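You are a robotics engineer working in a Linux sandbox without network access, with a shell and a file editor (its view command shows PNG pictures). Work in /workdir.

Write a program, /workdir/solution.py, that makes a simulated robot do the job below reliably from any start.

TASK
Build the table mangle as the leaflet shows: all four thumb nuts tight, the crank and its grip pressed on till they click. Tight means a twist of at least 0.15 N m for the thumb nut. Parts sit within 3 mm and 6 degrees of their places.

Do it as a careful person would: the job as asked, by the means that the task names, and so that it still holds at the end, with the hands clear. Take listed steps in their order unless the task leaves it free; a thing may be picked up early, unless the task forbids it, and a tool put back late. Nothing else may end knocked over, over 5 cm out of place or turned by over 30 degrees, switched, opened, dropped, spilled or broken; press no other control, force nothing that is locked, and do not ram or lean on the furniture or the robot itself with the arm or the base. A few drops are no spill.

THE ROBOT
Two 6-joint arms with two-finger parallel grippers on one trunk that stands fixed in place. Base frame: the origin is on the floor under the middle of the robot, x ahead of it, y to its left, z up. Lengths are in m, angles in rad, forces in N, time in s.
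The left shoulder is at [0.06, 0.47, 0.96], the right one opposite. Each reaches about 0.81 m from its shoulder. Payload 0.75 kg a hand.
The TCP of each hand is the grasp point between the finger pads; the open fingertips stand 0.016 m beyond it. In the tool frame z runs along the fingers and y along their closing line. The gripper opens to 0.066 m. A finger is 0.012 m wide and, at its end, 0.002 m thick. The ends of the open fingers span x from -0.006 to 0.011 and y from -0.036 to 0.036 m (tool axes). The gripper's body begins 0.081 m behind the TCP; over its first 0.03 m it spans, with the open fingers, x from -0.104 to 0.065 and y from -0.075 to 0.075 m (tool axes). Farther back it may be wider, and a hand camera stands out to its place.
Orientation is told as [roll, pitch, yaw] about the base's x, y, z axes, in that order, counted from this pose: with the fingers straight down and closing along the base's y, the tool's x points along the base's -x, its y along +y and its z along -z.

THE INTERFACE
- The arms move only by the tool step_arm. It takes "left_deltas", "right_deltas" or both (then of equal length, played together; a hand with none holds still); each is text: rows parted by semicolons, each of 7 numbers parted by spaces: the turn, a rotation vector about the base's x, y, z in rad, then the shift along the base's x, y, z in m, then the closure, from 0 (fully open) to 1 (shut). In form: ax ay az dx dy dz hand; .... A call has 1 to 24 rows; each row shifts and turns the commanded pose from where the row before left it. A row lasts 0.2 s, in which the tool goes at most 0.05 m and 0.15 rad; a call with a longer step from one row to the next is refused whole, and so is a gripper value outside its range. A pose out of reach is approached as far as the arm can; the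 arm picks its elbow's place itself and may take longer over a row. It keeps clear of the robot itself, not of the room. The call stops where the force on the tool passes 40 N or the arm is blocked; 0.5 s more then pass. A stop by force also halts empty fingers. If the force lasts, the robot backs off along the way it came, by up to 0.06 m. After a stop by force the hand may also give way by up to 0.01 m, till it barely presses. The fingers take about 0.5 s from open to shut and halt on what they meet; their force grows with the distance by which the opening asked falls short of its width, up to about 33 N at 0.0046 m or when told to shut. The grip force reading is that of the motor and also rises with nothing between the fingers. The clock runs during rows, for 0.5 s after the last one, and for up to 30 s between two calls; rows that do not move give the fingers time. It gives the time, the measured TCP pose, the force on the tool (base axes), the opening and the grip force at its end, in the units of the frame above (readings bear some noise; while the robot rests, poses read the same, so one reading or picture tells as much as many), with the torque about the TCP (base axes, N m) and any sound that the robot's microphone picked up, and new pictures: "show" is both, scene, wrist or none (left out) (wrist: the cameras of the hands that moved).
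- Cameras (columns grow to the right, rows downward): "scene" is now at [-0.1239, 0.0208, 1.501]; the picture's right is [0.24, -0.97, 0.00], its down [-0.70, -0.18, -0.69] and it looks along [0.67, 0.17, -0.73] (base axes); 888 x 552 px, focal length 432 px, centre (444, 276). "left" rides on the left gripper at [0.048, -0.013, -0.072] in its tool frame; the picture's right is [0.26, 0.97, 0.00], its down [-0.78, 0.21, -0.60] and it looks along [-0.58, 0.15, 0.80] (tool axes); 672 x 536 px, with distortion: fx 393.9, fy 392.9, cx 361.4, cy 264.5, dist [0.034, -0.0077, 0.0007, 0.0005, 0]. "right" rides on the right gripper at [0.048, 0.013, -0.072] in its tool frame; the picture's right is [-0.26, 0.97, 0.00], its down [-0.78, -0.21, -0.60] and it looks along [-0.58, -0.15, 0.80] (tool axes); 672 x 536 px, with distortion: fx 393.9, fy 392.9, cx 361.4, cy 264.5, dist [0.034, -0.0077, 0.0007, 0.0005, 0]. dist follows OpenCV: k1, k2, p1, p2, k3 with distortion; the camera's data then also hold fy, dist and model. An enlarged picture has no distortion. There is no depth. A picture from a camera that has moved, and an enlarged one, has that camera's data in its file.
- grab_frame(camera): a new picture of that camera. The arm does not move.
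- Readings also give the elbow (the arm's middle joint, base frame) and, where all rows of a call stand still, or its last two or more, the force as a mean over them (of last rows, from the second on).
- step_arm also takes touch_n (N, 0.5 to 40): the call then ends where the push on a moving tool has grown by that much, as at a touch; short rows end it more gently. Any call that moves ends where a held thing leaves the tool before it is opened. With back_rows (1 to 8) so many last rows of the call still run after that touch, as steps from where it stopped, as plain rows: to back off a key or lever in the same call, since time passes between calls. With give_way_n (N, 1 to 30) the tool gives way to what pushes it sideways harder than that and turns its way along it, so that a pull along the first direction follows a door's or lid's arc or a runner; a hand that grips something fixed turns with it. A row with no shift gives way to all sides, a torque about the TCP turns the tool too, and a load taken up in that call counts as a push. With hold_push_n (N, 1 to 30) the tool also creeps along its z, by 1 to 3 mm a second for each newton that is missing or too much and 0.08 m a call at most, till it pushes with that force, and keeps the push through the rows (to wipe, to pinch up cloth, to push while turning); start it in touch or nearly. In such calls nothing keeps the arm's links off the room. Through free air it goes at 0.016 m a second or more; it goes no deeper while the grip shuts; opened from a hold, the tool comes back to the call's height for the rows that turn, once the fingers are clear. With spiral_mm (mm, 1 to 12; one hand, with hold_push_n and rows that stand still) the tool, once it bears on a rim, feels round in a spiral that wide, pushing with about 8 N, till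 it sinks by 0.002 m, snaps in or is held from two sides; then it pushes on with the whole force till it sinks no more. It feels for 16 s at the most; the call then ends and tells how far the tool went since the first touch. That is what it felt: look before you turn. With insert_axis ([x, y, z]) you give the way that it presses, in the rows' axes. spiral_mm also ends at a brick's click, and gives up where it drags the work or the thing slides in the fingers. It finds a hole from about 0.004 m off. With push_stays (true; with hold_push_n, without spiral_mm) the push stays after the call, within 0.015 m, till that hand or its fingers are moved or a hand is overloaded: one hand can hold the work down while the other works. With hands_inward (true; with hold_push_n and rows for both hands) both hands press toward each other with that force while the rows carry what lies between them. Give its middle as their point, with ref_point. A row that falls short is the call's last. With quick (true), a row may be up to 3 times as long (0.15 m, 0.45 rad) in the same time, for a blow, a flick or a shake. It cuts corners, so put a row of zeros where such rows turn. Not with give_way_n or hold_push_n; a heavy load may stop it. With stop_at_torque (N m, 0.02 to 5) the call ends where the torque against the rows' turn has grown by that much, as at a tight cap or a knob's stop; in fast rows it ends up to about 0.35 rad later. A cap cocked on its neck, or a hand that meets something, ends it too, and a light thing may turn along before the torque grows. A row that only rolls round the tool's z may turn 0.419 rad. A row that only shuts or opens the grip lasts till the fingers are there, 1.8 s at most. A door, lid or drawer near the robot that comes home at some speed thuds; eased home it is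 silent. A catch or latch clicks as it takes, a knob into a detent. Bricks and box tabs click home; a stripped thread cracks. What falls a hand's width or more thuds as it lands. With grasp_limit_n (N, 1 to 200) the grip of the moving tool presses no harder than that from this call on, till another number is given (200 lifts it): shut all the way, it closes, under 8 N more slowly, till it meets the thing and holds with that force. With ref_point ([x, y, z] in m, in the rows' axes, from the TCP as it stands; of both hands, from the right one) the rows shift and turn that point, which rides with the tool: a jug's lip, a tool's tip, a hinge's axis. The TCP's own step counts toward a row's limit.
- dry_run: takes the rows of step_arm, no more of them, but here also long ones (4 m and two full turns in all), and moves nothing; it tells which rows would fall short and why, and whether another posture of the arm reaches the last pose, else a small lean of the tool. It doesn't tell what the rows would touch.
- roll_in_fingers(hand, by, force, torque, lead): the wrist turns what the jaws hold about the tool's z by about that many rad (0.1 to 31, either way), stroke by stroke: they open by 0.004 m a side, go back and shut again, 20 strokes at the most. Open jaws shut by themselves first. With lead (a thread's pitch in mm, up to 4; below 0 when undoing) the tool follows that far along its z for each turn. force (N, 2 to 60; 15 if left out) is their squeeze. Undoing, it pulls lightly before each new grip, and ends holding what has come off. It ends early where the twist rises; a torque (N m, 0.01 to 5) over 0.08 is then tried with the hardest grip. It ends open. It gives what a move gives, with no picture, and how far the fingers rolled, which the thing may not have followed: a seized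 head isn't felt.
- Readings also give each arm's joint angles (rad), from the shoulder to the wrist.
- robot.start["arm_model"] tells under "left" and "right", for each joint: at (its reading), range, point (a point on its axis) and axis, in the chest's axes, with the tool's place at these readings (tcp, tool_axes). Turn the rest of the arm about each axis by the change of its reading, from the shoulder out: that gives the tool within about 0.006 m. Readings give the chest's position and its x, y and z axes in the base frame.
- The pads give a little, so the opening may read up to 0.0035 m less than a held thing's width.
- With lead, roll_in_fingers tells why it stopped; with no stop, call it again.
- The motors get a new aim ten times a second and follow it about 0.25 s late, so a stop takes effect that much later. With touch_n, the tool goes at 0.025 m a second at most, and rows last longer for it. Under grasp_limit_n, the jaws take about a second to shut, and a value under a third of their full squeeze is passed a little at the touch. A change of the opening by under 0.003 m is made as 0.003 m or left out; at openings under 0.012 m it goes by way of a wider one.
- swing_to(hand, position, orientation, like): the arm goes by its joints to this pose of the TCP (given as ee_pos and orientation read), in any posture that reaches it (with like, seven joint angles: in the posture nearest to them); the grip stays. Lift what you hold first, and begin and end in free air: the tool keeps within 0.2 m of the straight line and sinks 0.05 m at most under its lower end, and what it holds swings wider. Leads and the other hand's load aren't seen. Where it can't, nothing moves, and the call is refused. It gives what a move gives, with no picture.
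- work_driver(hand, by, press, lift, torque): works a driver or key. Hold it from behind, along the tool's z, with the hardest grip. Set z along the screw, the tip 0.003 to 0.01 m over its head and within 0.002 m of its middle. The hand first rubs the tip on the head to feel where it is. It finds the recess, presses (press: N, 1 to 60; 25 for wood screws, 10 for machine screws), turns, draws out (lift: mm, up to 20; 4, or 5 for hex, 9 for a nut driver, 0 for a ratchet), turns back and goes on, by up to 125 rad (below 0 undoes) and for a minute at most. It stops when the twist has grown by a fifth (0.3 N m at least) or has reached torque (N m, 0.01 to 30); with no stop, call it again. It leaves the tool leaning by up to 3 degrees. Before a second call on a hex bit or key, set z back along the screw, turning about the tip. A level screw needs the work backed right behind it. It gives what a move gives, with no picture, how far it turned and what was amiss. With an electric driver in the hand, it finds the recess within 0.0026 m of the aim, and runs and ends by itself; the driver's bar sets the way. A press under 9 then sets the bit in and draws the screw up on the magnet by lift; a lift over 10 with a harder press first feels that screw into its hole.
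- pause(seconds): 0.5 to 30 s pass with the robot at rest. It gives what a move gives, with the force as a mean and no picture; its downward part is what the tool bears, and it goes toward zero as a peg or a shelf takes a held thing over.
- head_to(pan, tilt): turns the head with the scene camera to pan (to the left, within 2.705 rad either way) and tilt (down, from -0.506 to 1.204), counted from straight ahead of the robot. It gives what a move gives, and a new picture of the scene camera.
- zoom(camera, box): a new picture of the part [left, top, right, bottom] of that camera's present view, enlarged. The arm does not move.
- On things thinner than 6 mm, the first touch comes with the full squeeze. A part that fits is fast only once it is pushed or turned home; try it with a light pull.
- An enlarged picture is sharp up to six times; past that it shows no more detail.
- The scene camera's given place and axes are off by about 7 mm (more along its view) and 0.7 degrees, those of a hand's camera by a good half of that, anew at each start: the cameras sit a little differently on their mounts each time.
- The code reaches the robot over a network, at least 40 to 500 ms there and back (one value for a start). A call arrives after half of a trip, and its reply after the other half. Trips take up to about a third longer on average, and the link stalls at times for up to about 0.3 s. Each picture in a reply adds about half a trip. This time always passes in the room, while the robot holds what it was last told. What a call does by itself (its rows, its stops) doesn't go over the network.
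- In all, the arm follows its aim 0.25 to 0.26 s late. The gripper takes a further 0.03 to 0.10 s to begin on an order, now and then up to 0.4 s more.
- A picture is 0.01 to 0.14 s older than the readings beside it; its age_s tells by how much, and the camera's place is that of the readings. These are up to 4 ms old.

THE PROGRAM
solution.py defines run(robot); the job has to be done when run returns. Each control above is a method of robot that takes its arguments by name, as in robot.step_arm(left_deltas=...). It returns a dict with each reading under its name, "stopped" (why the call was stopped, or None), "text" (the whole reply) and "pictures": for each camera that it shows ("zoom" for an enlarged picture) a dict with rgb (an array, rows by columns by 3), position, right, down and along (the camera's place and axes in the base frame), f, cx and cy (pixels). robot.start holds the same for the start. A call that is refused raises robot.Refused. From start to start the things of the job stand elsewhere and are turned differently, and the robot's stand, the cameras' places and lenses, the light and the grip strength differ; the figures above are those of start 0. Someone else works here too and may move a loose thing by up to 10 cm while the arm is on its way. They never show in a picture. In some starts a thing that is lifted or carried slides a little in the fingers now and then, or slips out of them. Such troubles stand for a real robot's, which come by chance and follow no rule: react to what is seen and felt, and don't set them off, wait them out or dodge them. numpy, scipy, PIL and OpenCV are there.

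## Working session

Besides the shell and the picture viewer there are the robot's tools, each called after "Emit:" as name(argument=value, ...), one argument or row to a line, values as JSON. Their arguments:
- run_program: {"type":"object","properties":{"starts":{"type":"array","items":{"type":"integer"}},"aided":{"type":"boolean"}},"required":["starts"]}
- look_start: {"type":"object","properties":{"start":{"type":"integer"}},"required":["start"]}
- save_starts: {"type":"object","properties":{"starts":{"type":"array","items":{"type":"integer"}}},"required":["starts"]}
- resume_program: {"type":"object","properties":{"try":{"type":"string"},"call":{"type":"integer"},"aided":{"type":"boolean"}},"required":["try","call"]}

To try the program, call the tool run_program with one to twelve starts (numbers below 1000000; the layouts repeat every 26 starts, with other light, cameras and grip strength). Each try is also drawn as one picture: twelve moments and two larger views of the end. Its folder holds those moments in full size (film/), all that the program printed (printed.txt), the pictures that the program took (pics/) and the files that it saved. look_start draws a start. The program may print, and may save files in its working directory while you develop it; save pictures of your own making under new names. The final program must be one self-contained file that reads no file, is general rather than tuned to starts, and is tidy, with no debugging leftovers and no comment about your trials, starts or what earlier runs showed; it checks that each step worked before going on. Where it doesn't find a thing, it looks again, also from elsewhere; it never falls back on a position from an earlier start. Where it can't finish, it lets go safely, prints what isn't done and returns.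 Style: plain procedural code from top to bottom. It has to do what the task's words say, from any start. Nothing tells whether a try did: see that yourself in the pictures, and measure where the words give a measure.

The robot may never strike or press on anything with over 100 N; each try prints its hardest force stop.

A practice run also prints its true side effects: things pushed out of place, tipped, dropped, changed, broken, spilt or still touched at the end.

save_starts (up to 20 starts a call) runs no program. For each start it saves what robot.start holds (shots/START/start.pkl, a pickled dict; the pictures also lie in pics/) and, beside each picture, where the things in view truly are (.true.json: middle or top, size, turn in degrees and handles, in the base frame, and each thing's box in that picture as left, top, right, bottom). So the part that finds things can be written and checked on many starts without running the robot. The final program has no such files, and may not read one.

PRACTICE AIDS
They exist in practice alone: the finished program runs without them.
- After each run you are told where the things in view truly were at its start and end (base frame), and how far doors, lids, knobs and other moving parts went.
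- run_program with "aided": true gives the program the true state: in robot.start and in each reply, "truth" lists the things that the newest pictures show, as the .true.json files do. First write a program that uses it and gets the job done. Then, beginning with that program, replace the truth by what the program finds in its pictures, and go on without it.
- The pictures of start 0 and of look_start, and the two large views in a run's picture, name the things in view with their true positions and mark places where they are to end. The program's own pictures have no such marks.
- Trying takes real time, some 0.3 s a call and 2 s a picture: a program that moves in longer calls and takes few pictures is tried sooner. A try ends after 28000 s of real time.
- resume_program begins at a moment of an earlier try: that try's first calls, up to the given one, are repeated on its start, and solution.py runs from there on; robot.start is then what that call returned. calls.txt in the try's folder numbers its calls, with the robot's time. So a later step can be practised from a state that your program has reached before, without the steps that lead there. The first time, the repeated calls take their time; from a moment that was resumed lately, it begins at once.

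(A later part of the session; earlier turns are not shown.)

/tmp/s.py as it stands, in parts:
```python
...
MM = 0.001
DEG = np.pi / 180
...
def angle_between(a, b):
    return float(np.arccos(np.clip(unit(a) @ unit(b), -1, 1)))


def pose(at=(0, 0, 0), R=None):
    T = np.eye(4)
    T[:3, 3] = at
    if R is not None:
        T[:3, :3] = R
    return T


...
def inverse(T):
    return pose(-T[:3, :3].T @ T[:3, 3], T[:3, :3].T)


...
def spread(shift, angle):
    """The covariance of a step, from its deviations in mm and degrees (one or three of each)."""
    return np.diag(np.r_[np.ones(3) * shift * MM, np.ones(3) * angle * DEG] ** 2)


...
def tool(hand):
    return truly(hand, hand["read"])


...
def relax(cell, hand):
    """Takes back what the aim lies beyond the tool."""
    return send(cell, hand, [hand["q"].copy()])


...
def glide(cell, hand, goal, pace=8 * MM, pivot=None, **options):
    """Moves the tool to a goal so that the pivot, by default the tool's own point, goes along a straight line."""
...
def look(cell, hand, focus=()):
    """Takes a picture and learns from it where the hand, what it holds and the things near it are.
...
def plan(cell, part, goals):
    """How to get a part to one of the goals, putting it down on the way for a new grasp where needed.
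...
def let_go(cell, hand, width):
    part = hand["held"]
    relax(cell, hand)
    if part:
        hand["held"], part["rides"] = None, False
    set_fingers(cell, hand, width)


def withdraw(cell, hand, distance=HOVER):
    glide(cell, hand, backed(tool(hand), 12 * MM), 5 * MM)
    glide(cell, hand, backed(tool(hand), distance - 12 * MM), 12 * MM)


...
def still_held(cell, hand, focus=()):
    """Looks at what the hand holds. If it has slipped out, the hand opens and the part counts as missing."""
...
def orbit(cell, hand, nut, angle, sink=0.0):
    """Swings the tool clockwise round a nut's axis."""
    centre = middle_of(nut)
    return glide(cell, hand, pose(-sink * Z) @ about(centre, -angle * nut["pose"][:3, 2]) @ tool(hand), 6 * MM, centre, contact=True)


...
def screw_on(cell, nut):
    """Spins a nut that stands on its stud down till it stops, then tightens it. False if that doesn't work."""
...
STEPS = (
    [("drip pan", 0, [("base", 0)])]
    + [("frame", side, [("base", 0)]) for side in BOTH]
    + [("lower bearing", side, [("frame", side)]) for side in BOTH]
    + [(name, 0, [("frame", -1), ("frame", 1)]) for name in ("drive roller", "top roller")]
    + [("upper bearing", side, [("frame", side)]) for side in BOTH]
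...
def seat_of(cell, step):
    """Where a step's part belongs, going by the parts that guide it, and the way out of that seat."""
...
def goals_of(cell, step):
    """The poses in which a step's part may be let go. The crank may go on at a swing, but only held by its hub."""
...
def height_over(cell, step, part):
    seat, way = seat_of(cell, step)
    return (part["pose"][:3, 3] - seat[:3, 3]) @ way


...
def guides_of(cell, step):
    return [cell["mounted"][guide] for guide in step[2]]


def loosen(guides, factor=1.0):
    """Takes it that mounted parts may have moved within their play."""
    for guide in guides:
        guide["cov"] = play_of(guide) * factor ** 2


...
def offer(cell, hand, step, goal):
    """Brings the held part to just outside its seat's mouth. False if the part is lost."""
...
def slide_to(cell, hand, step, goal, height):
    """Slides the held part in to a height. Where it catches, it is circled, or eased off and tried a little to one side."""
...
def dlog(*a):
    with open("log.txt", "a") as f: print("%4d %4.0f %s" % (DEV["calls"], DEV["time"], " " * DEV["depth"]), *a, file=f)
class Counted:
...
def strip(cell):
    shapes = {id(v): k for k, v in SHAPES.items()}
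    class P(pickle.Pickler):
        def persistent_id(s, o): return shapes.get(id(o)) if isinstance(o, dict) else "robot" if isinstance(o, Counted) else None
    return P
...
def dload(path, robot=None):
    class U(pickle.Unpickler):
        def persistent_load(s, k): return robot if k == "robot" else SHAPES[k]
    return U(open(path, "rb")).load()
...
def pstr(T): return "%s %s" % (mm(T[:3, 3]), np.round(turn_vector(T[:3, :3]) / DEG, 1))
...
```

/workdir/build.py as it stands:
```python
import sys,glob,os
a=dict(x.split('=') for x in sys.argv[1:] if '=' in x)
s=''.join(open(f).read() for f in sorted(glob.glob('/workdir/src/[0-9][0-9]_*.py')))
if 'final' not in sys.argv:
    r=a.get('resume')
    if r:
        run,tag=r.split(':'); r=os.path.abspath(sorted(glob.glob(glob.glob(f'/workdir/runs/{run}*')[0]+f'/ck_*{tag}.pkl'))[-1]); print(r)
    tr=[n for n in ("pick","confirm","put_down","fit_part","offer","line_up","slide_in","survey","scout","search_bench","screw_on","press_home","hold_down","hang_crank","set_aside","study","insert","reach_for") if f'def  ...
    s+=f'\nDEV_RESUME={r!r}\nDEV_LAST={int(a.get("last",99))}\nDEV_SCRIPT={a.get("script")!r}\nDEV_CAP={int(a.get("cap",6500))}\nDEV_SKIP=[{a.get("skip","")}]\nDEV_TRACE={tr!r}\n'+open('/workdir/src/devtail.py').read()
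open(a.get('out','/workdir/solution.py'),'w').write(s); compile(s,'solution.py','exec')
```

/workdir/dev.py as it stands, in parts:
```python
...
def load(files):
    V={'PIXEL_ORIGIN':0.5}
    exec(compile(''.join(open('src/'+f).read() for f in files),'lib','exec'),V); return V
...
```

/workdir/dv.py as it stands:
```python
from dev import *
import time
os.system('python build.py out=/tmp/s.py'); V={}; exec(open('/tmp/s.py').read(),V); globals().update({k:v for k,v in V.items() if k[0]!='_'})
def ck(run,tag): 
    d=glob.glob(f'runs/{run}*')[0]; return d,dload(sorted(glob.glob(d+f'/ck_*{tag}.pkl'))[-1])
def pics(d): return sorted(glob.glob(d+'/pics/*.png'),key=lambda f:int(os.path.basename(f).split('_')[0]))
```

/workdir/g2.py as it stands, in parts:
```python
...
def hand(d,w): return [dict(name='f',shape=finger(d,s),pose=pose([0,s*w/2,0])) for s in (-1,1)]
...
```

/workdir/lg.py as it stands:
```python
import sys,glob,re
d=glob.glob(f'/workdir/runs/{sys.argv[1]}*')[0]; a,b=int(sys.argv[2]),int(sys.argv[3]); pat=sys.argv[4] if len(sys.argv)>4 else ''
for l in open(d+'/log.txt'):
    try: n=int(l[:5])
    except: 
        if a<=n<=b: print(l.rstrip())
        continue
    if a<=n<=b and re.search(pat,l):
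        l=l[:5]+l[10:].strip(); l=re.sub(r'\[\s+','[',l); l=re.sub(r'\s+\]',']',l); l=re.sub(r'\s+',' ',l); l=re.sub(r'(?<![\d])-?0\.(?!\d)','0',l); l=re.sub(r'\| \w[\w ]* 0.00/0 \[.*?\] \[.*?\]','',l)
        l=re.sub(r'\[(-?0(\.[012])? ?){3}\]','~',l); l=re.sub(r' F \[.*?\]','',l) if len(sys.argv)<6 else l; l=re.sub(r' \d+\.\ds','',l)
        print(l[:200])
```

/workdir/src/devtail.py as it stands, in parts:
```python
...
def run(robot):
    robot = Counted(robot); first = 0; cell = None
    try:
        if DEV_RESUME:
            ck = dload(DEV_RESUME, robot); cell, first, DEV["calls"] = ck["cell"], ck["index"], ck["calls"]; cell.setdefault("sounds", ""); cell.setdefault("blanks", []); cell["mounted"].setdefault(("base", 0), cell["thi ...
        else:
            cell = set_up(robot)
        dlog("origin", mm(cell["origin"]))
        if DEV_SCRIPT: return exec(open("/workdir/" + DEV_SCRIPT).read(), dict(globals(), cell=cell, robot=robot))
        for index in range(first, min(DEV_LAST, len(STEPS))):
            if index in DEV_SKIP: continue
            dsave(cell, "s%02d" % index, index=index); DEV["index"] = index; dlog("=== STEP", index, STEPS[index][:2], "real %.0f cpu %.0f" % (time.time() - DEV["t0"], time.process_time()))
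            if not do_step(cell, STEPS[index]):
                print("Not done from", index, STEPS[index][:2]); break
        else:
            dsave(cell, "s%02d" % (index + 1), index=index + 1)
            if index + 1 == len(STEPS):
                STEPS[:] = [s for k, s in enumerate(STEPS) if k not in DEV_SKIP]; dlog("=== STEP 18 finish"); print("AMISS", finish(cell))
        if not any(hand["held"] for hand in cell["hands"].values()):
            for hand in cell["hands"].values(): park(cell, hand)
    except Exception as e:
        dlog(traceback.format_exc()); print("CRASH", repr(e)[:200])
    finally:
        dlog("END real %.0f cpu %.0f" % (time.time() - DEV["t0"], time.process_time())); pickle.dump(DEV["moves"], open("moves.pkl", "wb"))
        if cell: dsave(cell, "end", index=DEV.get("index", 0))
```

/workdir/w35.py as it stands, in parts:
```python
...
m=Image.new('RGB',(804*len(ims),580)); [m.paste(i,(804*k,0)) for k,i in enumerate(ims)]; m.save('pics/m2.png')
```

```bash
cd /workdir && cat > w62.py <<'E'
from dv import *
import pickle
np.set_printoptions(precision=0)
for run,call in [('032_start222',826),('032_start222',901),('032_start231',914),('032_start208',1089),('031_start156',1526),('031_start174',890),('032_start208',734),('032_start208',990),('032_start231',1024),('028_start4',1570)]:
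    M=pickle.load(open(f'runs/{run}/moves.pkl','rb')); m=[m for m in M if m['call']==call][0]
    print(run,call,m['side'],'q0',m['q']*1000,'plan',(m['path'][-1]-m['q'])*1000,'mid',(m['path'][len(m['path'])//2]-m['q'])*1000,'miss',(m['end']-m['path'][-1])*1000,'fr',m['fr']*1000)
E
python w62.py; python lg.py 032_start222 896 908 . F| cut -c1-170; grep -n "" runs/032_start231/calls.txt | sed -n '911,919p' | cut -c1-150; cat src/80_handle.py
```

```text
032_start222 826 right q0 [ 903.  834.  822.  159.  672. -168.] plan [ 161.  226. -440. -694.  400.  992.] mid [  94.   33.  -64. -488.   78.  678.] miss [  4.   6. -49.  -5.  17.  -5.] fr [ 2. 25.  6.  1.  3.  1.]
032_start222 901 right q0 [ 894.  782.  986.  265.  487. -281.] plan [ 190.  197. -383. -947.  456. 1305.] mid [ 119.   39.  -77. -768.  124. 1003.] miss [-0. -7.  4. -1. -1. -1.] fr [ 2. 24.  7.  4.  4.  4.]
032_start231 914 right q0 [841. 703. 970. -26. 981.  21.] plan [ 111.  177. -326. -360.  336.  838.] mid [  72.   60. -108. -249.  128.  540.] miss [  3.  -1. -10.  -7.   1.   1.] fr [ 2. 22.  6.  3.  4.  2.]
032_start208 1089 right q0 [ 890.  898.  890. -878.  429. 1019.] plan [  80.  191. -370.  -76.  395.  155.] mid [  51.   85. -163.  -86.  220.  150.] miss [-0.  1. -5. -2.  5. -5.] fr [ 2. 23.  6.  2.  3.  2.]
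031_start156 1526 right q0 [ 796.  841. 1016.   -3.  166.   16.] plan [ 191.  321. -617. -990.  748. 1202.] mid [  115.    71.  -129. -1036.   319.  1202.] miss [  2.   7. -17.  -9.   4.  -7.] fr [ 2. 23.  5.  1.  2.  1.]
031_start174 890 right q0 [ 940.  563. 1218. -155.  871.  154.] plan [ 111.  169. -290. -324.  368.  844.] mid [  74.   70. -116. -237.  168.  549.] miss [-2. -5.  1.  3. -4. -5.] fr [ 2. 22.  6.  1.  2.  1.]
032_start208 734 left q0 [ 637.  793.  946. -134.  592.  243.] plan [ -183.   184.  -330.   818.   398. -1180.] mid [-114.   36.  -56.  630.  102. -864.] miss [ 3. -3. -9. 11.  1.  2.] fr [ 2. 24.  5.  3.  4.  3.]
032_start208 990 left q0 [ 326.  601. 1150.  159.  897. -222.] plan [-113.  170. -289.  334.  355. -843.] mid [ -74.   67. -109.  241.  156. -548.] miss [ 1. -7. -0.  8. -3.  2.] fr [ 2. 22.  5.  1.  3.  2.]
032_start231 1024 left q0 [ 223.  651. 1241.  909. 1518. 1141.] plan [  67.  450. -866.  -69.  592.   -1.] mid [  30.  192. -360.  -74.  289.  -47.] miss [  5. -10.  14.   8.  -5.   7.] fr [ 2. 23.  4.  2.  3.  3.]
028_start4 1570 left q0 [ 645.  143. 1936. -665.  585. 1208.] plan [ -250.   -36.    69.  1232.  -167. -1879.] mid [-140.  -51.   81.  583. -240. -957.] miss [-13.  -9.  -5.   3.  -6. -17.] fr [ 1. 18.  8.  3.  2.  3.]
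 896 settle [0.7 -0.6 0.2 -0.1 -0.1 0] -> 0.5 in 5
 897 look r [0.1 0.3 0.3] ~ | held 0.70/101 ~ ~ | frame 0.62/120 ~ ~ | top bar 0.66/363 ~ ~
 897 line_up = True
 897 offer = True
 897 SLIDE_IN
 898 move r 4 by [-0.1 -0.5 -7.5] miss [0.2 0 2.2] F [-4.5, -2.8, -2.4] C
 900 look r [0 0.3 -0.2] ~ | held 0.71/102 ~ ~ | frame 0.72/108 ~ ~ | top bar 0.66/316 ~ ~
 900 slide_to 4.0 True [0.2 0.3 6.1]
 901 move r 12 by [-4.5 5.6 -1.] miss [0.2 -0.5 3.2] F [-10.8, -22.3, -5.1] C
 901 orbit tw 0.06 w 20.2 [-11. -22. -5.]
 901 slide_in = True
 901 insert = True
 903 TEXT step_arm heard: thud
 903 fingers 35.6 -> 35.3 0.0
 904 move r 3 by [-8.7 -3.2 7.6] miss [0 -0.7 0.1] F [6.2, 11.9, -0.2]
 905 move r 3 by [-24. -8.9 20.8] miss [0.1 -1. -0.2] F [-5.4, -13.8, -4.2]
 906 look r [1.5 -0.3 4.] [0.1 -0.6 -0.8] | thumb nut 0.24/96 ~ ~
 908 move r 32 by [-145.7 -591. 83.7] miss [0.2 2.4 3.] F [5.9, 0.3, 3.2]
911:911 1603.5 s step_arm
912:912 1604.3 s step_arm
913:913 1604.4 s grab_frame
914:914 1609.1 s step_arm
915:915 1609.9 s step_arm
916:916 1611.8 s step_arm
917:917 1613.6 s step_arm
918:918 1615.4 s step_arm
919:919 1615.5 s grab_frame


# ---------------------------------------------------------------- taking and leaving parts

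def obstacles_for(cell, hand):
    return without(cell["things"], hand["held"]) + screens_of(cell)[:3]


def forget(cell, part):
    cell["things"] = without(cell["things"], part)


def confirm(cell, hand, part):
    """Looks at a loose part from close by. False if it doesn't lie as it was thought to."""
    before = part["pose"]
    part["cov"] = LEANING if part["leaning"] else RESTING
    view = look(cell, hand, [part])
    if view is None:
        return False
    screens = screens_of(cell, hand) + fixed_fingers(hand)
    if part["shape"]["radius"] < 0.05:
        others = without(cell["things"], part) + screens
        view = with_masks(view, others)
        rating = fitted([view], part, others)["rating"]
        for rival in identify(view, part["name"], project(view, middle_of(part))[0], others, rating < 0.45)[:1]:
            if rival["rating"] > max(0.3, rating + (0.12 if part.get("studied") else 0.04)) and gap_to(rival, [t for t in others if t["name"] in KINDS], MM) > -3 * MM:
                part.update(pose=rival["pose"], leaning=rival["leaning"], cov=LEANING if rival["leaning"] else RESTING, score=1.0, studied=False)
                rating = rival["rating"]
        part.update(rating=rating, score=part["score"] * (rating > 0.2))
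    if part["score"] < 0.3:
        forget(cell, part)
        find_parts(cell, [view], screens)
        return False
    return norm(middle_of(part) - carry(before, part["shape"]["middle"])) < 8 * MM and norm(turn_vector(part["pose"][:3, :3] @ before[:3, :3].T)) < 12 * DEG


def pinched(hand, part, grasp):
    """The part's pose in the tool's frame once the fingers have centred and squared it."""
    T = inverse(tool(hand)) @ part["pose"]
    middle, line, axis = carry(T @ grasp, TIP), T[:3, :3] @ grasp[:3, 1], T[:3, :3] @ KINDS[part["name"]].get("axis", grasp[:3, 1])
    squared = turn_between(axis, unit(axis * [1, 0, 1])) if abs(axis[1]) < 0.5 else turn_between(line, Y)
    return nudge(np.r_[0, -middle[1], 0, turn_vector(squared)], middle) @ T


def holds(hand):
    return hand["width"] > max(0.6 * hand["pinch"] - 2 * MM, 0.4 * MM) or hand["pinch"] < 4 * MM


def let_go(cell, hand, width):
    part = hand["held"]
    relax(cell, hand)
    if part:
        hand["held"], part["rides"] = None, False
    set_fingers(cell, hand, width)


def withdraw(cell, hand, distance=HOVER):
    glide(cell, hand, backed(tool(hand), 12 * MM), 5 * MM)
    glide(cell, hand, backed(tool(hand), distance - 12 * MM), 12 * MM)


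def reach_for(cell, hand, part, grasp, width):
    """Brings the open fingers round a part. False if the part isn't as it was thought to be."""
    park(cell, other_hand(cell, hand))
    set_fingers(cell, hand, OPENING)
    for _ in range(2):
        q = reachable(hand, backed(part["pose"] @ grasp, HOVER))
        if q is None or not travel(cell, hand, q):
            return False
        if norm(rig_of(hand)["cov"].diagonal()[:3]) < (9 * MM) ** 2:
            break
        look(cell, hand)
    if not (look(cell, hand, [part]) if part.get("mounted") or part.pop("astray", False) else confirm(cell, hand, part)):
        return False
    opening, room = opening_for(hand, part["pose"] @ grasp, width, obstacles_for(cell, hand))
    if room < 0.5 * MM:
        return False
    set_fingers(cell, hand, opening)
    for distance in (16 * MM, 0):
        glide(cell, hand, backed(part["pose"] @ grasp, distance), 6 * MM)
        for _ in range(3):
            if not look(cell, hand, [part]) or part["score"] < 0.25 and part["count"] > 30:
                withdraw(cell, hand, HOVER - distance)
                return False
            goal, loose = backed(part["pose"] @ grasp, distance), tool(hand)[:3, 2] if distance else tool(hand)[:3, 1] * 0.5
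            miss = norm(misfit(hand, goal, TIP, 0.02, loose)[1])
            if miss > 1.0 * MM:
                settle(cell, hand, goal, 0.8 * MM, TIP, 0.02, loose)
            if miss < 3 * MM:
                break
    return True


def pick(cell, part, route):
    """Takes a part as the route says and lifts it. False if that didn't work."""
    hand, grasp, width = route["hand"], route["grasp"], route["width"]
    part.setdefault("failed", []).append((grasp, list(cell["hands"]).index(hand["side"])))
    if not reach_for(cell, hand, part, grasp, width):
        return False
    opening = hand["width"]
    hand.update(pinch=width, grasp=pinched(hand, part, grasp))
    set_fingers(cell, hand, 0.0)
    if not holds(hand) or hand["width"] > width + 3 * MM:
        let_go(cell, hand, opening)
        withdraw(cell, hand)
        return False
    R = block_diag(*[tool(hand)[:3, :3]] * 2)
    hand["held"] = part
    if not part["leaning"] and middle_of(part)[2] < 0.08 and lift_for(cell, part) <= HOVER:
        part["lay"] = part["pose"]
    part.update(rides=True, failed=[], leaning=False, best=0.6, cov=R @ spread((1.2, 0.5, 1.2), (2.5, 3, 1.5)) @ R.T)
    carry_along(hand)
    glide(cell, hand, pose(lift_for(cell, part) * Z) @ tool(hand), 6 * MM)
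    return still_held(cell, hand)


def still_held(cell, hand, focus=()):
    """Looks at what the hand holds. If it has slipped out, the hand opens and the part counts as missing."""
    part = hand["held"]
    part["cov"] = part["cov"] + slip_of(hand, 0.7, 1.2)
    if holds(hand):
        look(cell, hand, focus)
        if holds(hand) and (hand["pinch"] > 4 * MM or part.get("score", 1) > 0.25):
            return True
    hand["held"] = None
    forget(cell, part)
    set_fingers(cell, hand, min(OPENING, hand["pinch"] + 10 * MM))
    return False


def put_down(cell, hand, rest):
    """Leaves the held part at a resting pose."""
    part = hand["held"]

    def target(height):
        return pose(height * Z) @ rest @ inverse(hand["grasp"])

    q = reachable(hand, target(HOVER))
    if q is None or not travel(cell, hand, q) or not still_held(cell, hand):
        return
    glide(cell, hand, target(8 * MM))
    if not still_held(cell, hand):
        return
    settle(cell, hand, target(5 * MM), 1.5 * MM)
    glide(cell, hand, target(-1.5 * MM), 3 * MM, contact=True)
    opening = opening_for(hand, tool(hand), hand["pinch"], obstacles_for(cell, hand))[0]
    let_go(cell, hand, opening)
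    part.update(pose=pose((middle_of(part) - carry(rest, part["shape"]["middle"])) * [1, 1, 0]) @ rest, cov=RESTING, rating=1.0)
    withdraw(cell, hand)


def set_aside(cell, hand):
    """Lowers the held part onto a free spot, if need be just as it hangs, and lets go."""
    part, obstacles = hand["held"], obstacles_for(cell, hand)
    rests = [lowered(part["name"], yaw @ part["pose"][:3, :3], place) for place in free_spots(cell, part, obstacles) for yaw in spins(Z, 12)]
    rests = [pose(height * MM * Z) @ T for height in (0, 5, 12, 25) for T in rests + resting_poses(cell, part, obstacles)]
    for rest in rests:
        T = rest @ inverse(hand["grasp"])
        if hand["held"] and posture_cost(hand, pose(HOVER * Z) @ T, 0) < NEVER and room_at(hand, T, hand["pinch"] + 6 * MM, obstacles) > LEAST_ROOM:
            put_down(cell, hand, rest)
    part.update(leaning=True, studied=False)
```

```bash
cd /workdir && ls runs; for f in x1.py x2.py x3.py; do echo "--- $f"; cut -c1-220 $f | head -40; done
```

```text
002_start1
004_start0
005_start1
006_start1
007_start0
007_start10
007_start11
007_start12
007_start2
007_start3
007_start4
007_start5
007_start6
007_start7
007_start8
007_start9
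008_start13
008_start14
008_start15
008_start16
008_start17
008_start18
008_start19
008_start20
008_start21
008_start22
008_start23
008_start25
009_start1
009_start28
009_start55
010_start1
011_start1
012_start2
013_start1
013_start2
013_start4
014_start4
015_start4
016_start1
016_start2
016_start4
017_start4
018_start4
019_start4
020_start4
021_start4
022_start4
023_start4
024_start4
025_start4
026_start4
027_start4
028_start4
029_start105
029_start107
029_start116
029_start127
030_start105
030_start130
030_start137
030_start152
031_start156
031_start170
031_start174
031_start181
032_start208
032_start211
032_start222
032_start231
--- x1.py
hand=cell["hands"]["left"]
raised=hand["q"]-[0,.1,0,0,0,0]; follow(cell,hand,joint_line(hand,hand["q"],raised))
q=reachable(hand,spot(-60,100,250,FINGERS_DOWN)); follow(cell,hand,joint_line(hand,hand["q"],q))
def series(d,n,N):
    d=np.array(d)*1e-3; a=hand["aim"]+np.sign(d)*friction_of(hand,hand["q"])*3; send(cell,hand,[a]); L=[hand["q"].copy()]
    for k in range(N):
        a=hand["aim"].copy(); send(cell,hand,[a+d*(i+1)/n for i in range(n)]); L.append(hand["q"].copy())
    D=np.diff(np.array(L),axis=0)*1000; A,B=links(hand,L[-1])[2],links(hand,L[-1]+d)[2]
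    dlog("dist %.1f rows %d"%(norm(A[:3,3]-B[:3,3])*1000,n),"mean",D.mean(0),"std",D.std(0).round(2).tolist())
for k,(n,s) in enumerate(((1,1),(4,1),(12,1),(24,1),(1,.25),(4,.25),(1,.1))):
    series(np.array([6,4,-8,6,6,6])*s*(-1)**k,n,14)
--- x2.py
REC=[]
def rep(tag, hand):
    REC.append(dict(tag=tag,q=hand["q"].copy(),aim=hand["aim"].copy(),w=hand["wrench"].copy(),J=links(hand,hand["q"])[3],side=hand["side"])); pickle.dump(REC,open("rec.pkl","wb"))
    dlog("REP",tag, mm(tool(hand)[:3,3]), "aim-q", np.round((hand["aim"]-hand["q"])*1000), "W", np.round(hand["wrench"][:3],1), np.round(hand["wrench"][3:]*100), "tw %.2f"%twist_of(hand), "w", mm(hand["width"]), DEV["las
def nut_on(step):
    for _ in range(8):
        holder = next((h for h in cell["hands"].values() if h["held"]), None)
        parts = [holder["held"]] if holder else loose_parts(cell, "thumb nut")
        routes = [(route, part) for part in parts for route in [plan(cell, part, goals_of(cell, step))] if route]
        route, part = min(routes, key=lambda o: o[0]["cost"])
        if not holder: pick(cell, part, route)
        elif "turn" not in route["stop"]: put_down(cell, holder, route["stop"]["pose"])
        else: break
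    hand, goal = holder, route["stop"]
    guides = guides_of(cell, step)
    travel(cell, hand, reachable(hand, aim_for(cell, hand, step, goal, 32 * MM))); still_held(cell, hand, guides)
    offer(cell, hand, step, goal)
    glide(cell, hand, aim_for(cell, hand, step, goal, 4 * MM), 1.5 * MM, contact=True); rep("down", hand)
    still_held(cell, hand, guides); dlog("height", mm(height_over(cell, step, part)), pstr(inverse(seat_of(cell, step)[0]) @ part["pose"]), "q", hand["q"]*1000)
    seat = seat_of(cell, step)[0]; R = tool(hand)[:3,:3]; grip = hand["width"]
    glide(cell, hand, nudge(np.r_[0,0,-1*MM,0,0,-0.7], part["pose"][:3,3]) @ tool(hand), 8*MM, contact=True); rep("first", hand)
    let_go(cell, hand, grip + 9*MM)
    part["pose"] = pose(height_over(cell, step, part) * Z) @ seat
    glide(cell, hand, around_nut(part, R), 12*MM)
    part["mounted"]=True; cell["mounted"][step[:2]] = part
    dlog("spin", spin_down(cell, hand, part, seat, R, grip), "swing", swing_room(cell, hand, part, R, grip+9*MM), "tilt", np.degrees(np.arccos(-R[2,2])))
    watch_nut(cell, hand, part, seat)
    for sq in (1.5, 3, 20):
        settle(cell, hand, around_nut(part, R) @ pose(-0.8*MM*X), 1.2 * MM, NUT_POINT, 0.01, 0.5 * Z)
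        set_fingers(cell, hand, grip - sq*MM); rep("shut %s" % sq, hand)
        for k in range(4):
            glide(cell, hand, nudge(np.r_[0, 0, 0, -0.15 * seat[:3, 2]], part["pose"][:3, 3]) @ tool(hand), 4 * MM, contact=True); rep("orbit", hand)
        let_go(cell, hand, grip + 9*MM); glide(cell, hand, around_nut(part, R), 12*MM); watch_nut(cell, hand, part, seat)
    return hand, part, seat, R, grip
_w = watch_nut
def watch_nut(cell, hand, nut, seat):
    h = _w(cell, hand, nut, seat); dlog("watch", h and mm(h), "in tool", mm(carry(inverse(tool(hand)) @ nut["pose"], 7.5*MM*Z))); return h
spin_down.__globals__["watch_nut"] = watch_nut
ok = do_step(cell, STEPS[11]); dlog("BAR", ok)
hand, part, seat, R, grip = nut_on(("thumb nut", (-1, 1), [("frame", -1), ("top bar", 0)]))
--- x3.py
REC=[]
STIFF=np.array([160,200,200,65,125,15.])
def rep(tag, hand):
    REC.append(dict(tag=tag,q=hand["q"].copy(),aim=hand["aim"].copy(),w=hand["wrench"].copy(),J=links(hand,hand["q"])[3],side=hand["side"])); pickle.dump(REC,open("rec.pkl","wb"))
    dlog("REP",tag, mm(tool(hand)[:3,3]), "aim-q", np.round((hand["aim"]-hand["q"])*1000), "W", np.round(hand["wrench"][:3],1), "w", mm(hand["width"]), [ (k,v) for k,v in DEV["last"].items() if not k.startswith(("left","
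def fetch(step):
    for _ in range(10):
        holder = next((h for h in cell["hands"].values() if h["held"]), None)
        if not loose_parts(cell, step[0]): search_bench(cell, step[0])
        parts = [holder["held"]] if holder else loose_parts(cell, step[0])
        routes = [(route, part) for part in parts for route in [plan(cell, part, goals_of(cell, step))] if route]
        route, part = min(routes, key=lambda o: o[0]["cost"])
        if not holder: pick(cell, part, route)
        elif "turn" not in route["stop"]: put_down(cell, holder, route["stop"]["pose"])
        else: break
    hand, goal = holder, route["stop"]
    guides = guides_of(cell, step)
    travel(cell, hand, reachable(hand, aim_for(cell, hand, step, goal, (DEPTHS[step[0]] + 25) * MM))); still_held(cell, hand, guides)
    offer(cell, hand, step, goal)
    def state():
        still_held(cell, hand, guides); dlog("height", mm(height_over(cell, step, part)), pstr(inverse(seat_of(cell, step)[0]) @ part["pose"]), "base", pstr(base["pose"]), "guide", pstr(guides[0]["pose"]))
    state()
    for h in (DEPTHS[step[0]] - 6, 8):
        glide(cell, hand, aim_for(cell, hand, step, goal, h * MM), 2.5 * MM, contact=True); rep("in %s" % h, hand); state()
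    if step[0] == "crank" and hand["pinch"] < 0.02:
        if not goal["short"]:
            glide(cell, hand, aim_for(cell, hand, step, goal, 1 * MM), 2.5 * MM, contact=True); rep("in", hand); state()
        let_go(cell, hand, opening_for(hand, tool(hand), hand["pinch"], obstacles_for(cell, hand))[0]); part["cov"] = spread(1.5, (5, 15, 5))
        withdraw(cell, hand)
        T0 = seat_of(cell, step)[0] @ pose(-Y * height_over(cell, step, part)); v = look(cell, hand)
        fits = [search(v, [dict(part, pose=T0 @ pose(R=turn(a * Y)))], without(cell["things"], part) + bodies(hand)[:2]) for a in np.arange(-2, 2.1, 0.25)]
        dlog("height scores", [(round(f["score"], 2), f["counts"][0]) for f in fits])
        part["pose"] = max(fits, key=lambda f: f["score"])["things"][0]["pose"]; part["cov"] = spread(1.5, 5)
        look(cell, hand, [part]); dlog("height hung", pstr(inverse(seat_of(cell, step)[0]) @ part["pose"]))
        part["way"] = -Y
        route = plan(cell, part, [g for g in goals_of(cell, step) if not g["cost"]]); hand, goal = route["hand"], route["stop"]
        dlog("height take", take_hold(cell, part, route)); state()
    for h in (4, 0):
        glide(cell, hand, aim_for(cell, hand, step, goal, h * MM), 2.5 * MM, contact=True); rep("in %s" % h, hand); state()
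    way = -seat_of(cell, step)[1]
```

```bash
cd /workdir && python lg.py 032_start222 768 786 | cut -c1-150 | tail -14; ls runs/032_start222/lk | sed -n '/078/p'; sed -n '783,787p' runs/032_start222/calls.txt; cat src/60_plan.py
```

```text
 779 fingers 0.0 -> 20.7 33.0
 780 move r 8 by [0 0 45.] miss [1.8 1.3 0.4]
 781 look r [-1.3 -0.3 -0.9] ~ | held 0.79/112 [-0.3 0 0.2] [-0.2 -0.3 0]
 781 pick = True
 781 plan thumb nut [-171.2 -373.2 45.4] [62.8 71.9 -62.1] right cost 0.9 n1 w22 z@pick [-1. 6. -8.] z@stop [4. 7. -7.] goal
 781 FIT_PART
 781 INSERT
 783 move r 28 by [137.1 292.5 167.1] miss [-2.6 1.4 0.5]
 784 look r [-1.3 1.6 -2.] [-0.8 -0.8 -0.9] | held 0.75/112 ~ [0 -0.3 0] | frame 0.68/58 ~ [0 0 -0.3] | top bar 0.65/389 [-0.1 -0.3 -0.3] ~
 784 OFFER
 785 move r 3 by [1.5 -0.8 -12.2] miss [0 -2.1 -4.1]
 786 look r [-0.3 0.2 -0.5] ~ | held 0.71/112 ~ ~ | frame 0.66/106 ~ ~ | top bar 0.71/356 ~ ~
 786 LINE_UP
 786 line_up = True
0781.pkl
0784.pkl
0786.pkl
0788.pkl
783 1483.4 s step_arm
784 1483.6 s grab_frame
785 1486.7 s step_arm
786 1487.0 s grab_frame
787 1489.7 s step_arm


# ---------------------------------------------------------------- planning

HOVER = 45 * MM
NEVER = 1e4
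RELAY_COST = 6.0
LEAST_ROOM = 0.6 * MM
GRASPS, CLEAR = {}, {}


def grasps_of(name):
    """All grasps of a kind of part: the tool's poses in the part's frame, their widths and costs."""
    if name not in GRASPS:
        rows = []
        for centre, line, width, depth, cost in KINDS[name]["pinches"]:
            for y in (line, -line):
                x = unit(np.cross(y, Z if abs(y[2]) < 0.9 else Y))
                for spin in spins(Y, 36):
                    R = np.column_stack([x, y, np.cross(x, y)]) @ spin
                    if name not in ("drive roller", "top roller") or R[2, 2] < -0.7:
                        rows.append((pose(np.array(centre) * MM + R @ (depth * MM * Z - TIP), R), width * MM, cost))
        GRASPS[name] = [np.array(column) for column in zip(*rows)]
    return GRASPS[name]


def posture_cost(hand, T, floor):
    """How awkward the poses T are for an arm; NEVER where it can't reach or dips under the floor."""
    q, left = joints_for(hand, T)
    margin = np.minimum(q - JOINT_RANGE[:, 0], JOINT_RANGE[:, 1] - q)
    corners = np.vstack([SHAPES["palm"]["corners"], SHAPES["wrist"]["corners"]])
    lowest = T[..., 2, 3] + (T[..., 2, :3] @ corners.T).min(-1)
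    tight = (ramp(margin, np.array([0, 0, 0, 0.8, 0.45, 0.5]) + 1e-6, 0) ** 2).sum(-1)
    cost = 2 * tight + 4 * ramp(left, 0.045, 0.008) ** 2 + 0.6 * np.arccos(np.clip(-T[..., 2, 2], -1, 1)) ** 2 \
        + 0.04 * (q[..., 3] ** 2 + q[..., 5] ** 2)
    return np.where((left > 0.008) & (margin.min(-1) > 0.04) & (lowest > floor + 3 * MM), cost, NEVER)


def room_at(hand, T, width, obstacles, limit=5 * MM):
    """How much room the hand has at a pose. Its body, being less surely placed, counts as nearer."""
    q = reachable(hand, T)
    if q is None:
        return -1.0
    for k, body in enumerate(bodies(hand, q, width, T)[:5]):
        scale = 1 if k < 2 else 2.5
        limit = gap_to(body, obstacles, limit * scale) / scale
        if limit <= 0:
            break
    return limit


def backed(T, distance):
    return T @ pose(-distance * Z)


def opening_for(hand, T, width, obstacles):
    """How wide to open at a grasp, and the room that leaves on the way in or out."""
    best = (-1.0, width)
    for extra in (14 * MM, 10 * MM, 6.5 * MM):
        room = 5 * MM
        for distance in (0, 10 * MM, 22 * MM, HOVER):
            room = room_at(hand, backed(T, distance), min(width + extra, OPENING), obstacles, room) if room > best[0] else room
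        best = max(best, (room, min(width + extra, OPENING)))
        if room > 3.2 * MM:
            break
    return best[1], best[0]


def stop_cost(hand, stop, grasp, width, obstacles, part):
    """What it costs to take or leave a part at a stop, and to move it along the stop's way. Less room will do for one that is already held."""
    T = stop["pose"] @ grasp
    if room_at(hand, T, width + 6.5 * MM, obstacles, MM) < LEAST_ROOM * (1 if part else 0.1):
        return NEVER
    room = opening_for(hand, T, width, obstacles + part)[1]
    for distance in np.linspace(0, stop["travel"], 2 + int(stop["travel"] / (25 * MM)))[1:]:
        room = room_at(hand, pose(stop["way"] * distance) @ T, width, obstacles, room) if room > 0 else room
    return NEVER if room < LEAST_ROOM * (1 if part else 0.1) else 2.5 * ramp(room, 3.2 * MM, MM) ** 2 + 8 * (room < MM)


def free_spots(cell, part, obstacles):
    """A few places on the board with room for a part, where the arms reach well. A frame needs room only for its foot."""
    radius, spots = 0.04 if part["name"] == "frame" else part["shape"]["radius"], []
    points = np.vstack([carry(t["pose"], t["shape"]["wire"]) for t in obstacles if t["name"] in KINDS or t["name"] in ("holders", "base")])
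    grid = np.array([(x, y, 0) for x in np.arange(-0.225, 0.07, 0.01) for y in np.arange(-0.365, 0.37, 0.01)])
    room = cKDTree(points[:, :2]).query(grid[:, :2])[0] - radius
    for thing in obstacles:
        if thing["name"] in ("base", "drip pan"):
            local = carry(inverse(thing["pose"]), grid)[:, :2]
            room[np.all((local > thing["shape"]["low"][:2]) & (local < thing["shape"]["high"][:2]), axis=1)] = -1
    reaches = np.array([np.linalg.norm((grid - hand["shoulder"])[:, :2], axis=1) for hand in cell["hands"].values()])
    inside = np.array([edge_distance(point) for point in grid]) > radius + 6 * MM
    for reach, count in ((reaches.max(0), 3), (reaches[0], 1), (reaches[1], 1)):
        cost = np.where(inside & (room > 6 * MM), 10 * np.maximum(reach, 0.5) + 1.5 * ramp(room, 0.035, 0) ** 2, NEVER)
        for _ in range(count):
            for spot_ in spots:
                cost[np.linalg.norm(grid - spot_, axis=1) < 0.035] = NEVER
            if cost.min() < NEVER:
                spots.append(grid[cost.argmin()])
    return spots


def lift_for(cell, part):
    """How far a part has to be lifted to come free. Only on the base can it be between guides."""
    lift, others = HOVER, without(cell["things"], part)
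    while np.all(np.abs(middle_of(part)[:2]) < [0.06, 0.113]) and gap_to(dict(part, pose=pose((lift - 12 * MM) * Z) @ part["pose"]), others, 3 * MM) < 3 * MM:
        lift += 10 * MM
    return lift


def lowered(name, R, place):
    """The pose of a part, turned by R, that touches the board at a place."""
    T = centred(name, R, place)
    return pose(-Z * carry(T, SHAPES[name]["corners"])[:, 2].min()) @ T


def resting_poses(cell, part, obstacles):
    """Where a part can be put down for a while: where it lay, on the board, in its rack, or the pan across the racked rollers."""
    name, rests = part["name"], [part["lay"]] if "lay" in part and gap_to(dict(part, pose=pose(2 * MM * Z) @ part["lay"]), obstacles, MM) > 0 else []
    racked = [t for t in obstacles if t["name"].endswith("roller") and norm(t["pose"][:3, 3] - KINDS[t["name"]]["homes"][0][:3, 3]) < 8 * MM]
    if name == "drip pan" and len(racked) == 2:
        rests += [spot(-156.2, y, 44, turn(yaw * DEG * Z)) for y in (-25, 0) for yaw in (0, 90, 180, 270)]
    if name.endswith("roller"):
        return rests + KINDS[name]["homes"]
    turns = spins(Z, 12) if name == "frame" else lying_turns(name, 12)
    return rests + [lowered(name, R, place) for place in free_spots(cell, part, obstacles) for R in turns]


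def cheapest_chain(cost, own, rests):
    """The cheapest series of (stop, arm, grasp) from the first stop, by way of rests, to a goal."""
    goals = 1 + rests
    levels = [cost[goals:].min(0)]
    leaving = []
    for _ in range(2 if rests else 0):
        leaving.append((cost[1:goals] + own + levels[-1]).reshape(rests, -1))
        levels.append(np.minimum(levels[0], (cost[1:goals] + RELAY_COST + leaving[-1].min(1)[:, None, None]).min(0)))
    total = cost[0] + own + levels[-1]
    (arm, grasp), stop, chain = np.unravel_index(total.argmin(), total.shape), 0, []
    for level in range(len(levels) - 1, -1, -1):
        chain.append((stop, arm, grasp))
        if levels[level][arm, grasp] >= levels[0][arm, grasp]:
            return total.min(), chain + [(goals + cost[goals:, arm, grasp].argmin(), arm, grasp)]
        rest = (cost[1:goals, arm, grasp] + leaving[level - 1].min(1)).argmin()
        chain.append((1 + rest, arm, grasp))
        stop, (arm, grasp) = 1 + rest, np.unravel_index(leaving[level - 1][rest].argmin(), total.shape)


def rough_costs(hands, stop, grasps, widths):
    """What each grasp costs each arm at a stop, going only by its reach, the board under the fingers and where its camera looks."""
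    T, floor = stop["pose"] @ grasps, stop.get("floor", 0.0)
    tips = T[:, 2, 3] + T[:, 2, :3] @ TIP - np.abs(T[:, 2, 1]) * (widths / 2 + 4 * MM) - np.abs(T[:, 2, 0]) * 4.5 * MM
    possible = (T[:, 2, 2] < 0.15) & (tips > floor) & (widths > stop.get("width", 0))
    cost = np.full((len(hands), len(grasps)), NEVER, np.float32)
    for arm, hand in enumerate(hands):
        blind = ramp(T[possible, :3, :3] @ hand["mount"][:3, 2] @ stop["way"], -0.35, 0.35) * (abs(stop["way"][2]) < 0.5)
        cost[arm, possible] = stop["cost"] + 3 * blind + np.maximum(*(posture_cost(hand, pose(stop["way"] * distance) @ T[possible], floor)
                                                                      for distance in (0, stop["travel"])))
    return cost


def fits_round(name, g):
    """Whether the hand, in the part's grasp number g, stays clear of the part itself."""
    if (name, g) not in CLEAR:
        T, width = grasps_of(name)[0][g], grasps_of(name)[1][g] + 2.4 * MM
        hand = [thing_at("left finger", T @ pose(Y * width / 2)), thing_at("right finger", T @ pose(-Y * width / 2)), thing_at("palm", T)]
        CLEAR[name, g] = gap_to(thing_at(name, np.eye(4)), hand, MM) > 0.3 * MM
    return CLEAR[name, g]


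def best_chain(cost, own, rests, extra_cost, limit):
    """The cheapest chain and its cost. Only entries that matter get their extra cost, which is slow to find."""
    checked = np.zeros(cost.shape, bool)
    cost += np.float32(0.15)
    for count in range(3000):
        if count % 50 == 0:
            columns = np.nonzero((cost.min(1) < NEVER / 2).sum(0) > 1)[0]
            table = np.ascontiguousarray(cost[:, :, columns])
        total, chain = cheapest_chain(table, own[columns].astype(np.float32), rests) if len(columns) else (NEVER, [])
        if total > limit:
            break
        unchecked = [(k, arm, column) for k, arm, column in chain if not checked[k, arm, columns[column]]]
        if not unchecked:
            return total, [(k, arm, columns[column]) for k, arm, column in chain]
        for k, arm, column in sorted(unchecked, key=lambda entry: 0 < entry[0] <= rests):
            entry = (k, arm, columns[column])
            extra = extra_cost(*entry)
            cost[entry] += extra - 0.15
            checked[entry], table[:, :, column] = True, cost[:, :, columns[column]]
            if cost[entry] > NEVER / 2:
                break
    return NEVER, None


def plan(cell, part, goals):
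    """How to get a part to one of the goals, putting it down on the way for a new grasp where needed.

    Gives the hand, the grasp and its width for the first stretch, and the goal or the resting pose at
    which that stretch ends. None if there is no way.
    """
    hands, obstacles = list(cell["hands"].values()), without(cell["things"], part) + screens_of(cell)[:3]
    grasps, widths, own = grasps_of(part["name"])
    holder = next((k for k, hand in enumerate(hands) if hand["held"] is part), None)
    if holder is not None:
        grasps, widths, own = np.r_[grasps, [inverse(hands[holder]["grasp"])]], np.r_[widths, hands[holder]["pinch"]], np.r_[own, NEVER]
    known, route = {}, None

    def extra_cost(k, arm, g):
        if k == 0 and holder is not None:
            return 0.0
        if own[g] < NEVER and not fits_round(part["name"], g):
            cost[:, :, g] = NEVER
            return 0.0
        key = (k == 0, arm, round(widths[g], 4), np.round(stops[k]["pose"] @ grasps[g], 4).tobytes())
        if key not in known:
            known[key] = stop_cost(hands[arm], stops[k], grasps[g], widths[g], obstacles, [dict(part, pose=stops[k]["pose"])] * int(own[g] < NEVER))
        return known[key]

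    for with_rests in (False, True):
        rests = resting_poses(cell, part, obstacles) if with_rests else []
        stops = [{"pose": T, "way": Z, "travel": HOVER, "cost": 0.0} for T in [part["pose"]] + rests] + goals
        stops[0]["travel"] = lift_for(cell, part)
        stops[0]["floor"] = -10 * MM if edge_distance(middle_of(part)) < part["shape"]["radius"] + 15 * MM else 0.0
        cost = np.array([rough_costs(hands, stop, grasps, widths) for stop in stops])
        if holder is not None:
            cost[0] = NEVER
            cost[0, holder, -1] = -NEVER
        for grasp, arm in part.get("failed", []):
            cost[0, arm] += 1.0 * (np.abs(grasps - grasp).max((1, 2)) < 0.3) * (holder is None)
        total, chain = best_chain(cost, own, len(rests), extra_cost, route["cost"] if route else NEVER / 2)
        if chain:
            k, arm, g = chain[1]
            route = {"hand": hands[arm], "grasp": grasps[g], "width": widths[g], "stop": stops[k], "cost": total, "stretches": len(chain) // 2}
        if total < RELAY_COST + 2:
            break
    return route


def arm_room(cell, hand, q, obstacles, limit):
    parts = bodies(hand, q)
    held = [dict(hand["held"], pose=parts[2]["pose"] @ hand["grasp"])] if hand["held"] else []
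    for body in held + parts[:5]:
        limit = gap_to(body, obstacles, limit)
    return limit


def joint_line(hand, a, b):
    """Points on the straight line between two postures, one for each row."""
    poses = [links(hand, a + (b - a) * share)[2] for share in np.linspace(0, 1, 9)]
    count = 1 + int(8 * max(max(norm(Q[:3, 3] - P[:3, 3]) / 0.03, norm(turn_vector(Q[:3, :3] @ P[:3, :3].T)) / 0.115) for P, Q in zip(poses, poses[1:])))
    return [a + (b - a) * k / count for k in range(1, count + 1)]


def travel(cell, hand, goal):
    """Takes the arm through free air to a posture, raising it from the shoulder as far as is needed."""
    obstacles = without(cell["things"], hand["held"]) + screens_of(cell, hand)
    ends = [(links(hand, q)[2][:3, 3], arm_room(cell, hand, q, obstacles, 0.025)) for q in (hand["q"], goal)]
    tucks = [np.array([0, -a, b, 0, 0, 0]) for a, b in ((0, 0), (0.08, 0), (0.18, 0), (0.32, 0.05), (0.5, 0.2), (0.75, 0.4))]
    best = (-np.inf, None)
    for up, down in sorted(((a, b) for a in tucks for b in tucks), key=lambda pair: -1.3 * pair[0][1] - pair[1][1] + abs(pair[0][1] - pair[1][1])):
        corners, path, spare = [hand["q"], hand["q"] + up, goal + down, goal], [], 0.0
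        for a, b in zip(corners, corners[1:]):
            path += joint_line(hand, a, b) + [b] * (b is not goal) if norm(b - a) > 1e-9 else []
        for q in path[:-1]:
            point = links(hand, q)[2][:3, 3]
            needed = min([0.022] + [room - 3 * MM + 0.15 * norm(point - end) for end, room in ends])
            spare = min(spare, arm_room(cell, hand, q, obstacles, 0.025) - needed)
            if spare <= best[0]:
                break
        if spare > best[0]:
            best = (spare, path)
        if spare >= 0:
            break
    return not follow(cell, hand, best[1] or [goal])["stopped"]
```

```bash
cd /workdir && cat > mkck.py <<'E'
from dv import *
run,call,index=sys.argv[1],int(sys.argv[2]),int(sys.argv[3]); d=glob.glob(f'runs/{run}*')[0]
cell=dload(d+'/lk/%04d.pkl'%(call+1))['cell']
with open(d+'/ck_%04d_x%d.pkl'%(call,call),'wb') as f:
    class P(strip(cell)):
        def persistent_id(s,o): return 'robot' if o is cell['robot'] and o is not None else super().persistent_id(o)
    cell['robot']=Counted.__new__(Counted); P(f).dump(dict(cell=cell,index=index,calls=call))
print('ok')
E
python mkck.py 032_start222 783 14
cat > x4.py <<'E'
step=STEPS[14]; hand=cell["hands"]["right"]; part=hand["held"]; guides=guides_of(cell,step)
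goal=plan(cell,part,goals_of(cell,step))["stop"]; loosen(guides); still_held(cell,hand,guides)
def state(tag):
    still_held(cell,hand,guides); dlog("STATE",tag,pstr(inverse(seat_of(cell,step)[0])@part["pose"])[:22],"tilt %.1f"%(angle_between(part["pose"][:3,2],Z)/DEG),"F",np.round(hand["wrench"][:3])); return height_over(cell,step,part)
def place():
    offer(cell,hand,step,goal); slide_to(cell,hand,step,goal,4*MM); return state("placed")
def pull():
    for k in range(2):
        glide(cell,hand,pose(3*MM*Z)@tool(hand),1.5*MM,contact=True); h=state("pulled")
    relax(cell,hand); return h
for angle in (0,0.12,0.3):
    place()
    if angle: orbit(cell,hand,part,angle,2*MM); state("orbit %s"%angle)
    if pull()<8.5*MM: dlog("STATE stays at",angle); break
else:
    place()
let_go(cell,hand,35*MM); seat=seat_of(cell,step)[0]
part.update(pose=pose(6*MM*Z)@seat,cov=spread(1,2)); look(cell,hand,[part]); dlog("STATE let go",part["score"],pstr(inverse(seat)@part["pose"]))
withdraw(cell,hand); look(cell,hand,[part]); dlog("STATE withdrawn",part["score"],pstr(inverse(seat)@part["pose"]))
part["mounted"]=True
if part["score"]>.4: dlog("STATE screw",screw_on(cell,part))
E
python build.py resume=032_start222:x783 script=x4.py cap=1500 && python - <<'E'
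from dv import *
d,s=ck('032_start222','x783'); print(s['cell']['hands']['right']['held']['name'], s['cell']['robot'])
E
```

```text
ok
/workdir/runs/032_start222/ck_0783_x783.pkl
thumb nut None
```

Emit:
resume_program(
  try="032_start222",
  call=783,
)

```text
start 222: the program ran to its end; ended at 1483 s after 0 calls; force stops 0; side effects: mangle nut3 is still touched; picture: runs/033_start222/film.png
truly, at the start (base frame, m): drip pan middle [0.518, -0.025, 0.76], turned -90.0 degrees; side frame middle [0.513, 0.455, 0.829], turned -90.0 degrees; lower bearing middle [0.595, 0.476, 0.756], turned -104.0 degrees; upper bearing middle [0.32, 0.448, 0.766], turned 171.0 degrees; rubber buffer middle [0.432, 0.005, 0.759], turned -6.0 degrees; side frame middle [0.513, 0.53, 0.829], turned -90.0 degrees; lower bearing middle [0.418, 0.465, 0.761], turned 149.0 degrees; upper bearing middle [0.301, 0.555, 0.766], turned -179.0 degrees; rubber buffer middle [0.324, -0.073, 0.759], turned -37.0 degrees; drive roller middle [0.317, 0.19, 0.774], turned 0.0 degrees; top roller middle [0.387, 0.2, 0.774], turned 0.0 degrees; top bar middle [0.428, 0.38, 0.763], turned 0.0 degrees; thumb nut middle [0.413, -0.106, 0.757], turned -1.0 degrees; thumb nut middle [0.398, -0.162, 0.757], turned 165.0 degrees; thumb nut middle [0.325, -0.009, 0.757], turned -154.0 degrees; thumb nut middle [0.337, -0.182, 0.75], turned 8.0 degrees
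truly, at the end (base frame, m): drip pan middle [0.509, 0.2, 0.776], turned -90.0 degrees; side frame middle [0.509, 0.294, 0.845], turned -90.0 degrees; lower bearing middle [0.509, 0.295, 0.813], turned -90.0 degrees; upper bearing middle [0.509, 0.294, 0.882], turned 90.0 degrees; rubber buffer middle [0.509, 0.294, 0.898], turned 90.0 degrees; side frame middle [0.508, 0.105, 0.845], turned -90.0 degrees; lower bearing middle [0.508, 0.105, 0.813], turned -90.0 degrees; upper bearing middle [0.508, 0.105, 0.882], turned -90.0 degrees; rubber buffer middle [0.508, 0.105, 0.898], turned 90.0 degrees; drive roller middle [0.508, 0.192, 0.826], turned 0.0 degrees; top roller middle [0.509, 0.2, 0.866], turned 0.0 degrees; top bar middle [0.509, 0.2, 0.922], turned -90.0 degrees; thumb nut middle [0.533, 0.294, 0.924], turned -28.0 degrees; thumb nut middle [0.398, -0.162, 0.757], turned 165.0 degrees; thumb nut middle [0.532, 0.105, 0.924], turned -167.0 degrees; thumb nut middle [0.483, 0.106, 0.955], turned 111.0 degrees
CRASH RuntimeError('time cap')
```

```bash
cd /workdir && sed -i 's/^    robot = Counted(robot); first = 0; cell = None/    DEV["t0"] = time.time(); robot = Counted(robot); first = 0; cell = None/' src/devtail.py && python build.py resume=032_start222:x783 script=x4.py cap=3600
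```

```text
/workdir/runs/032_start222/ck_0783_x783.pkl
```

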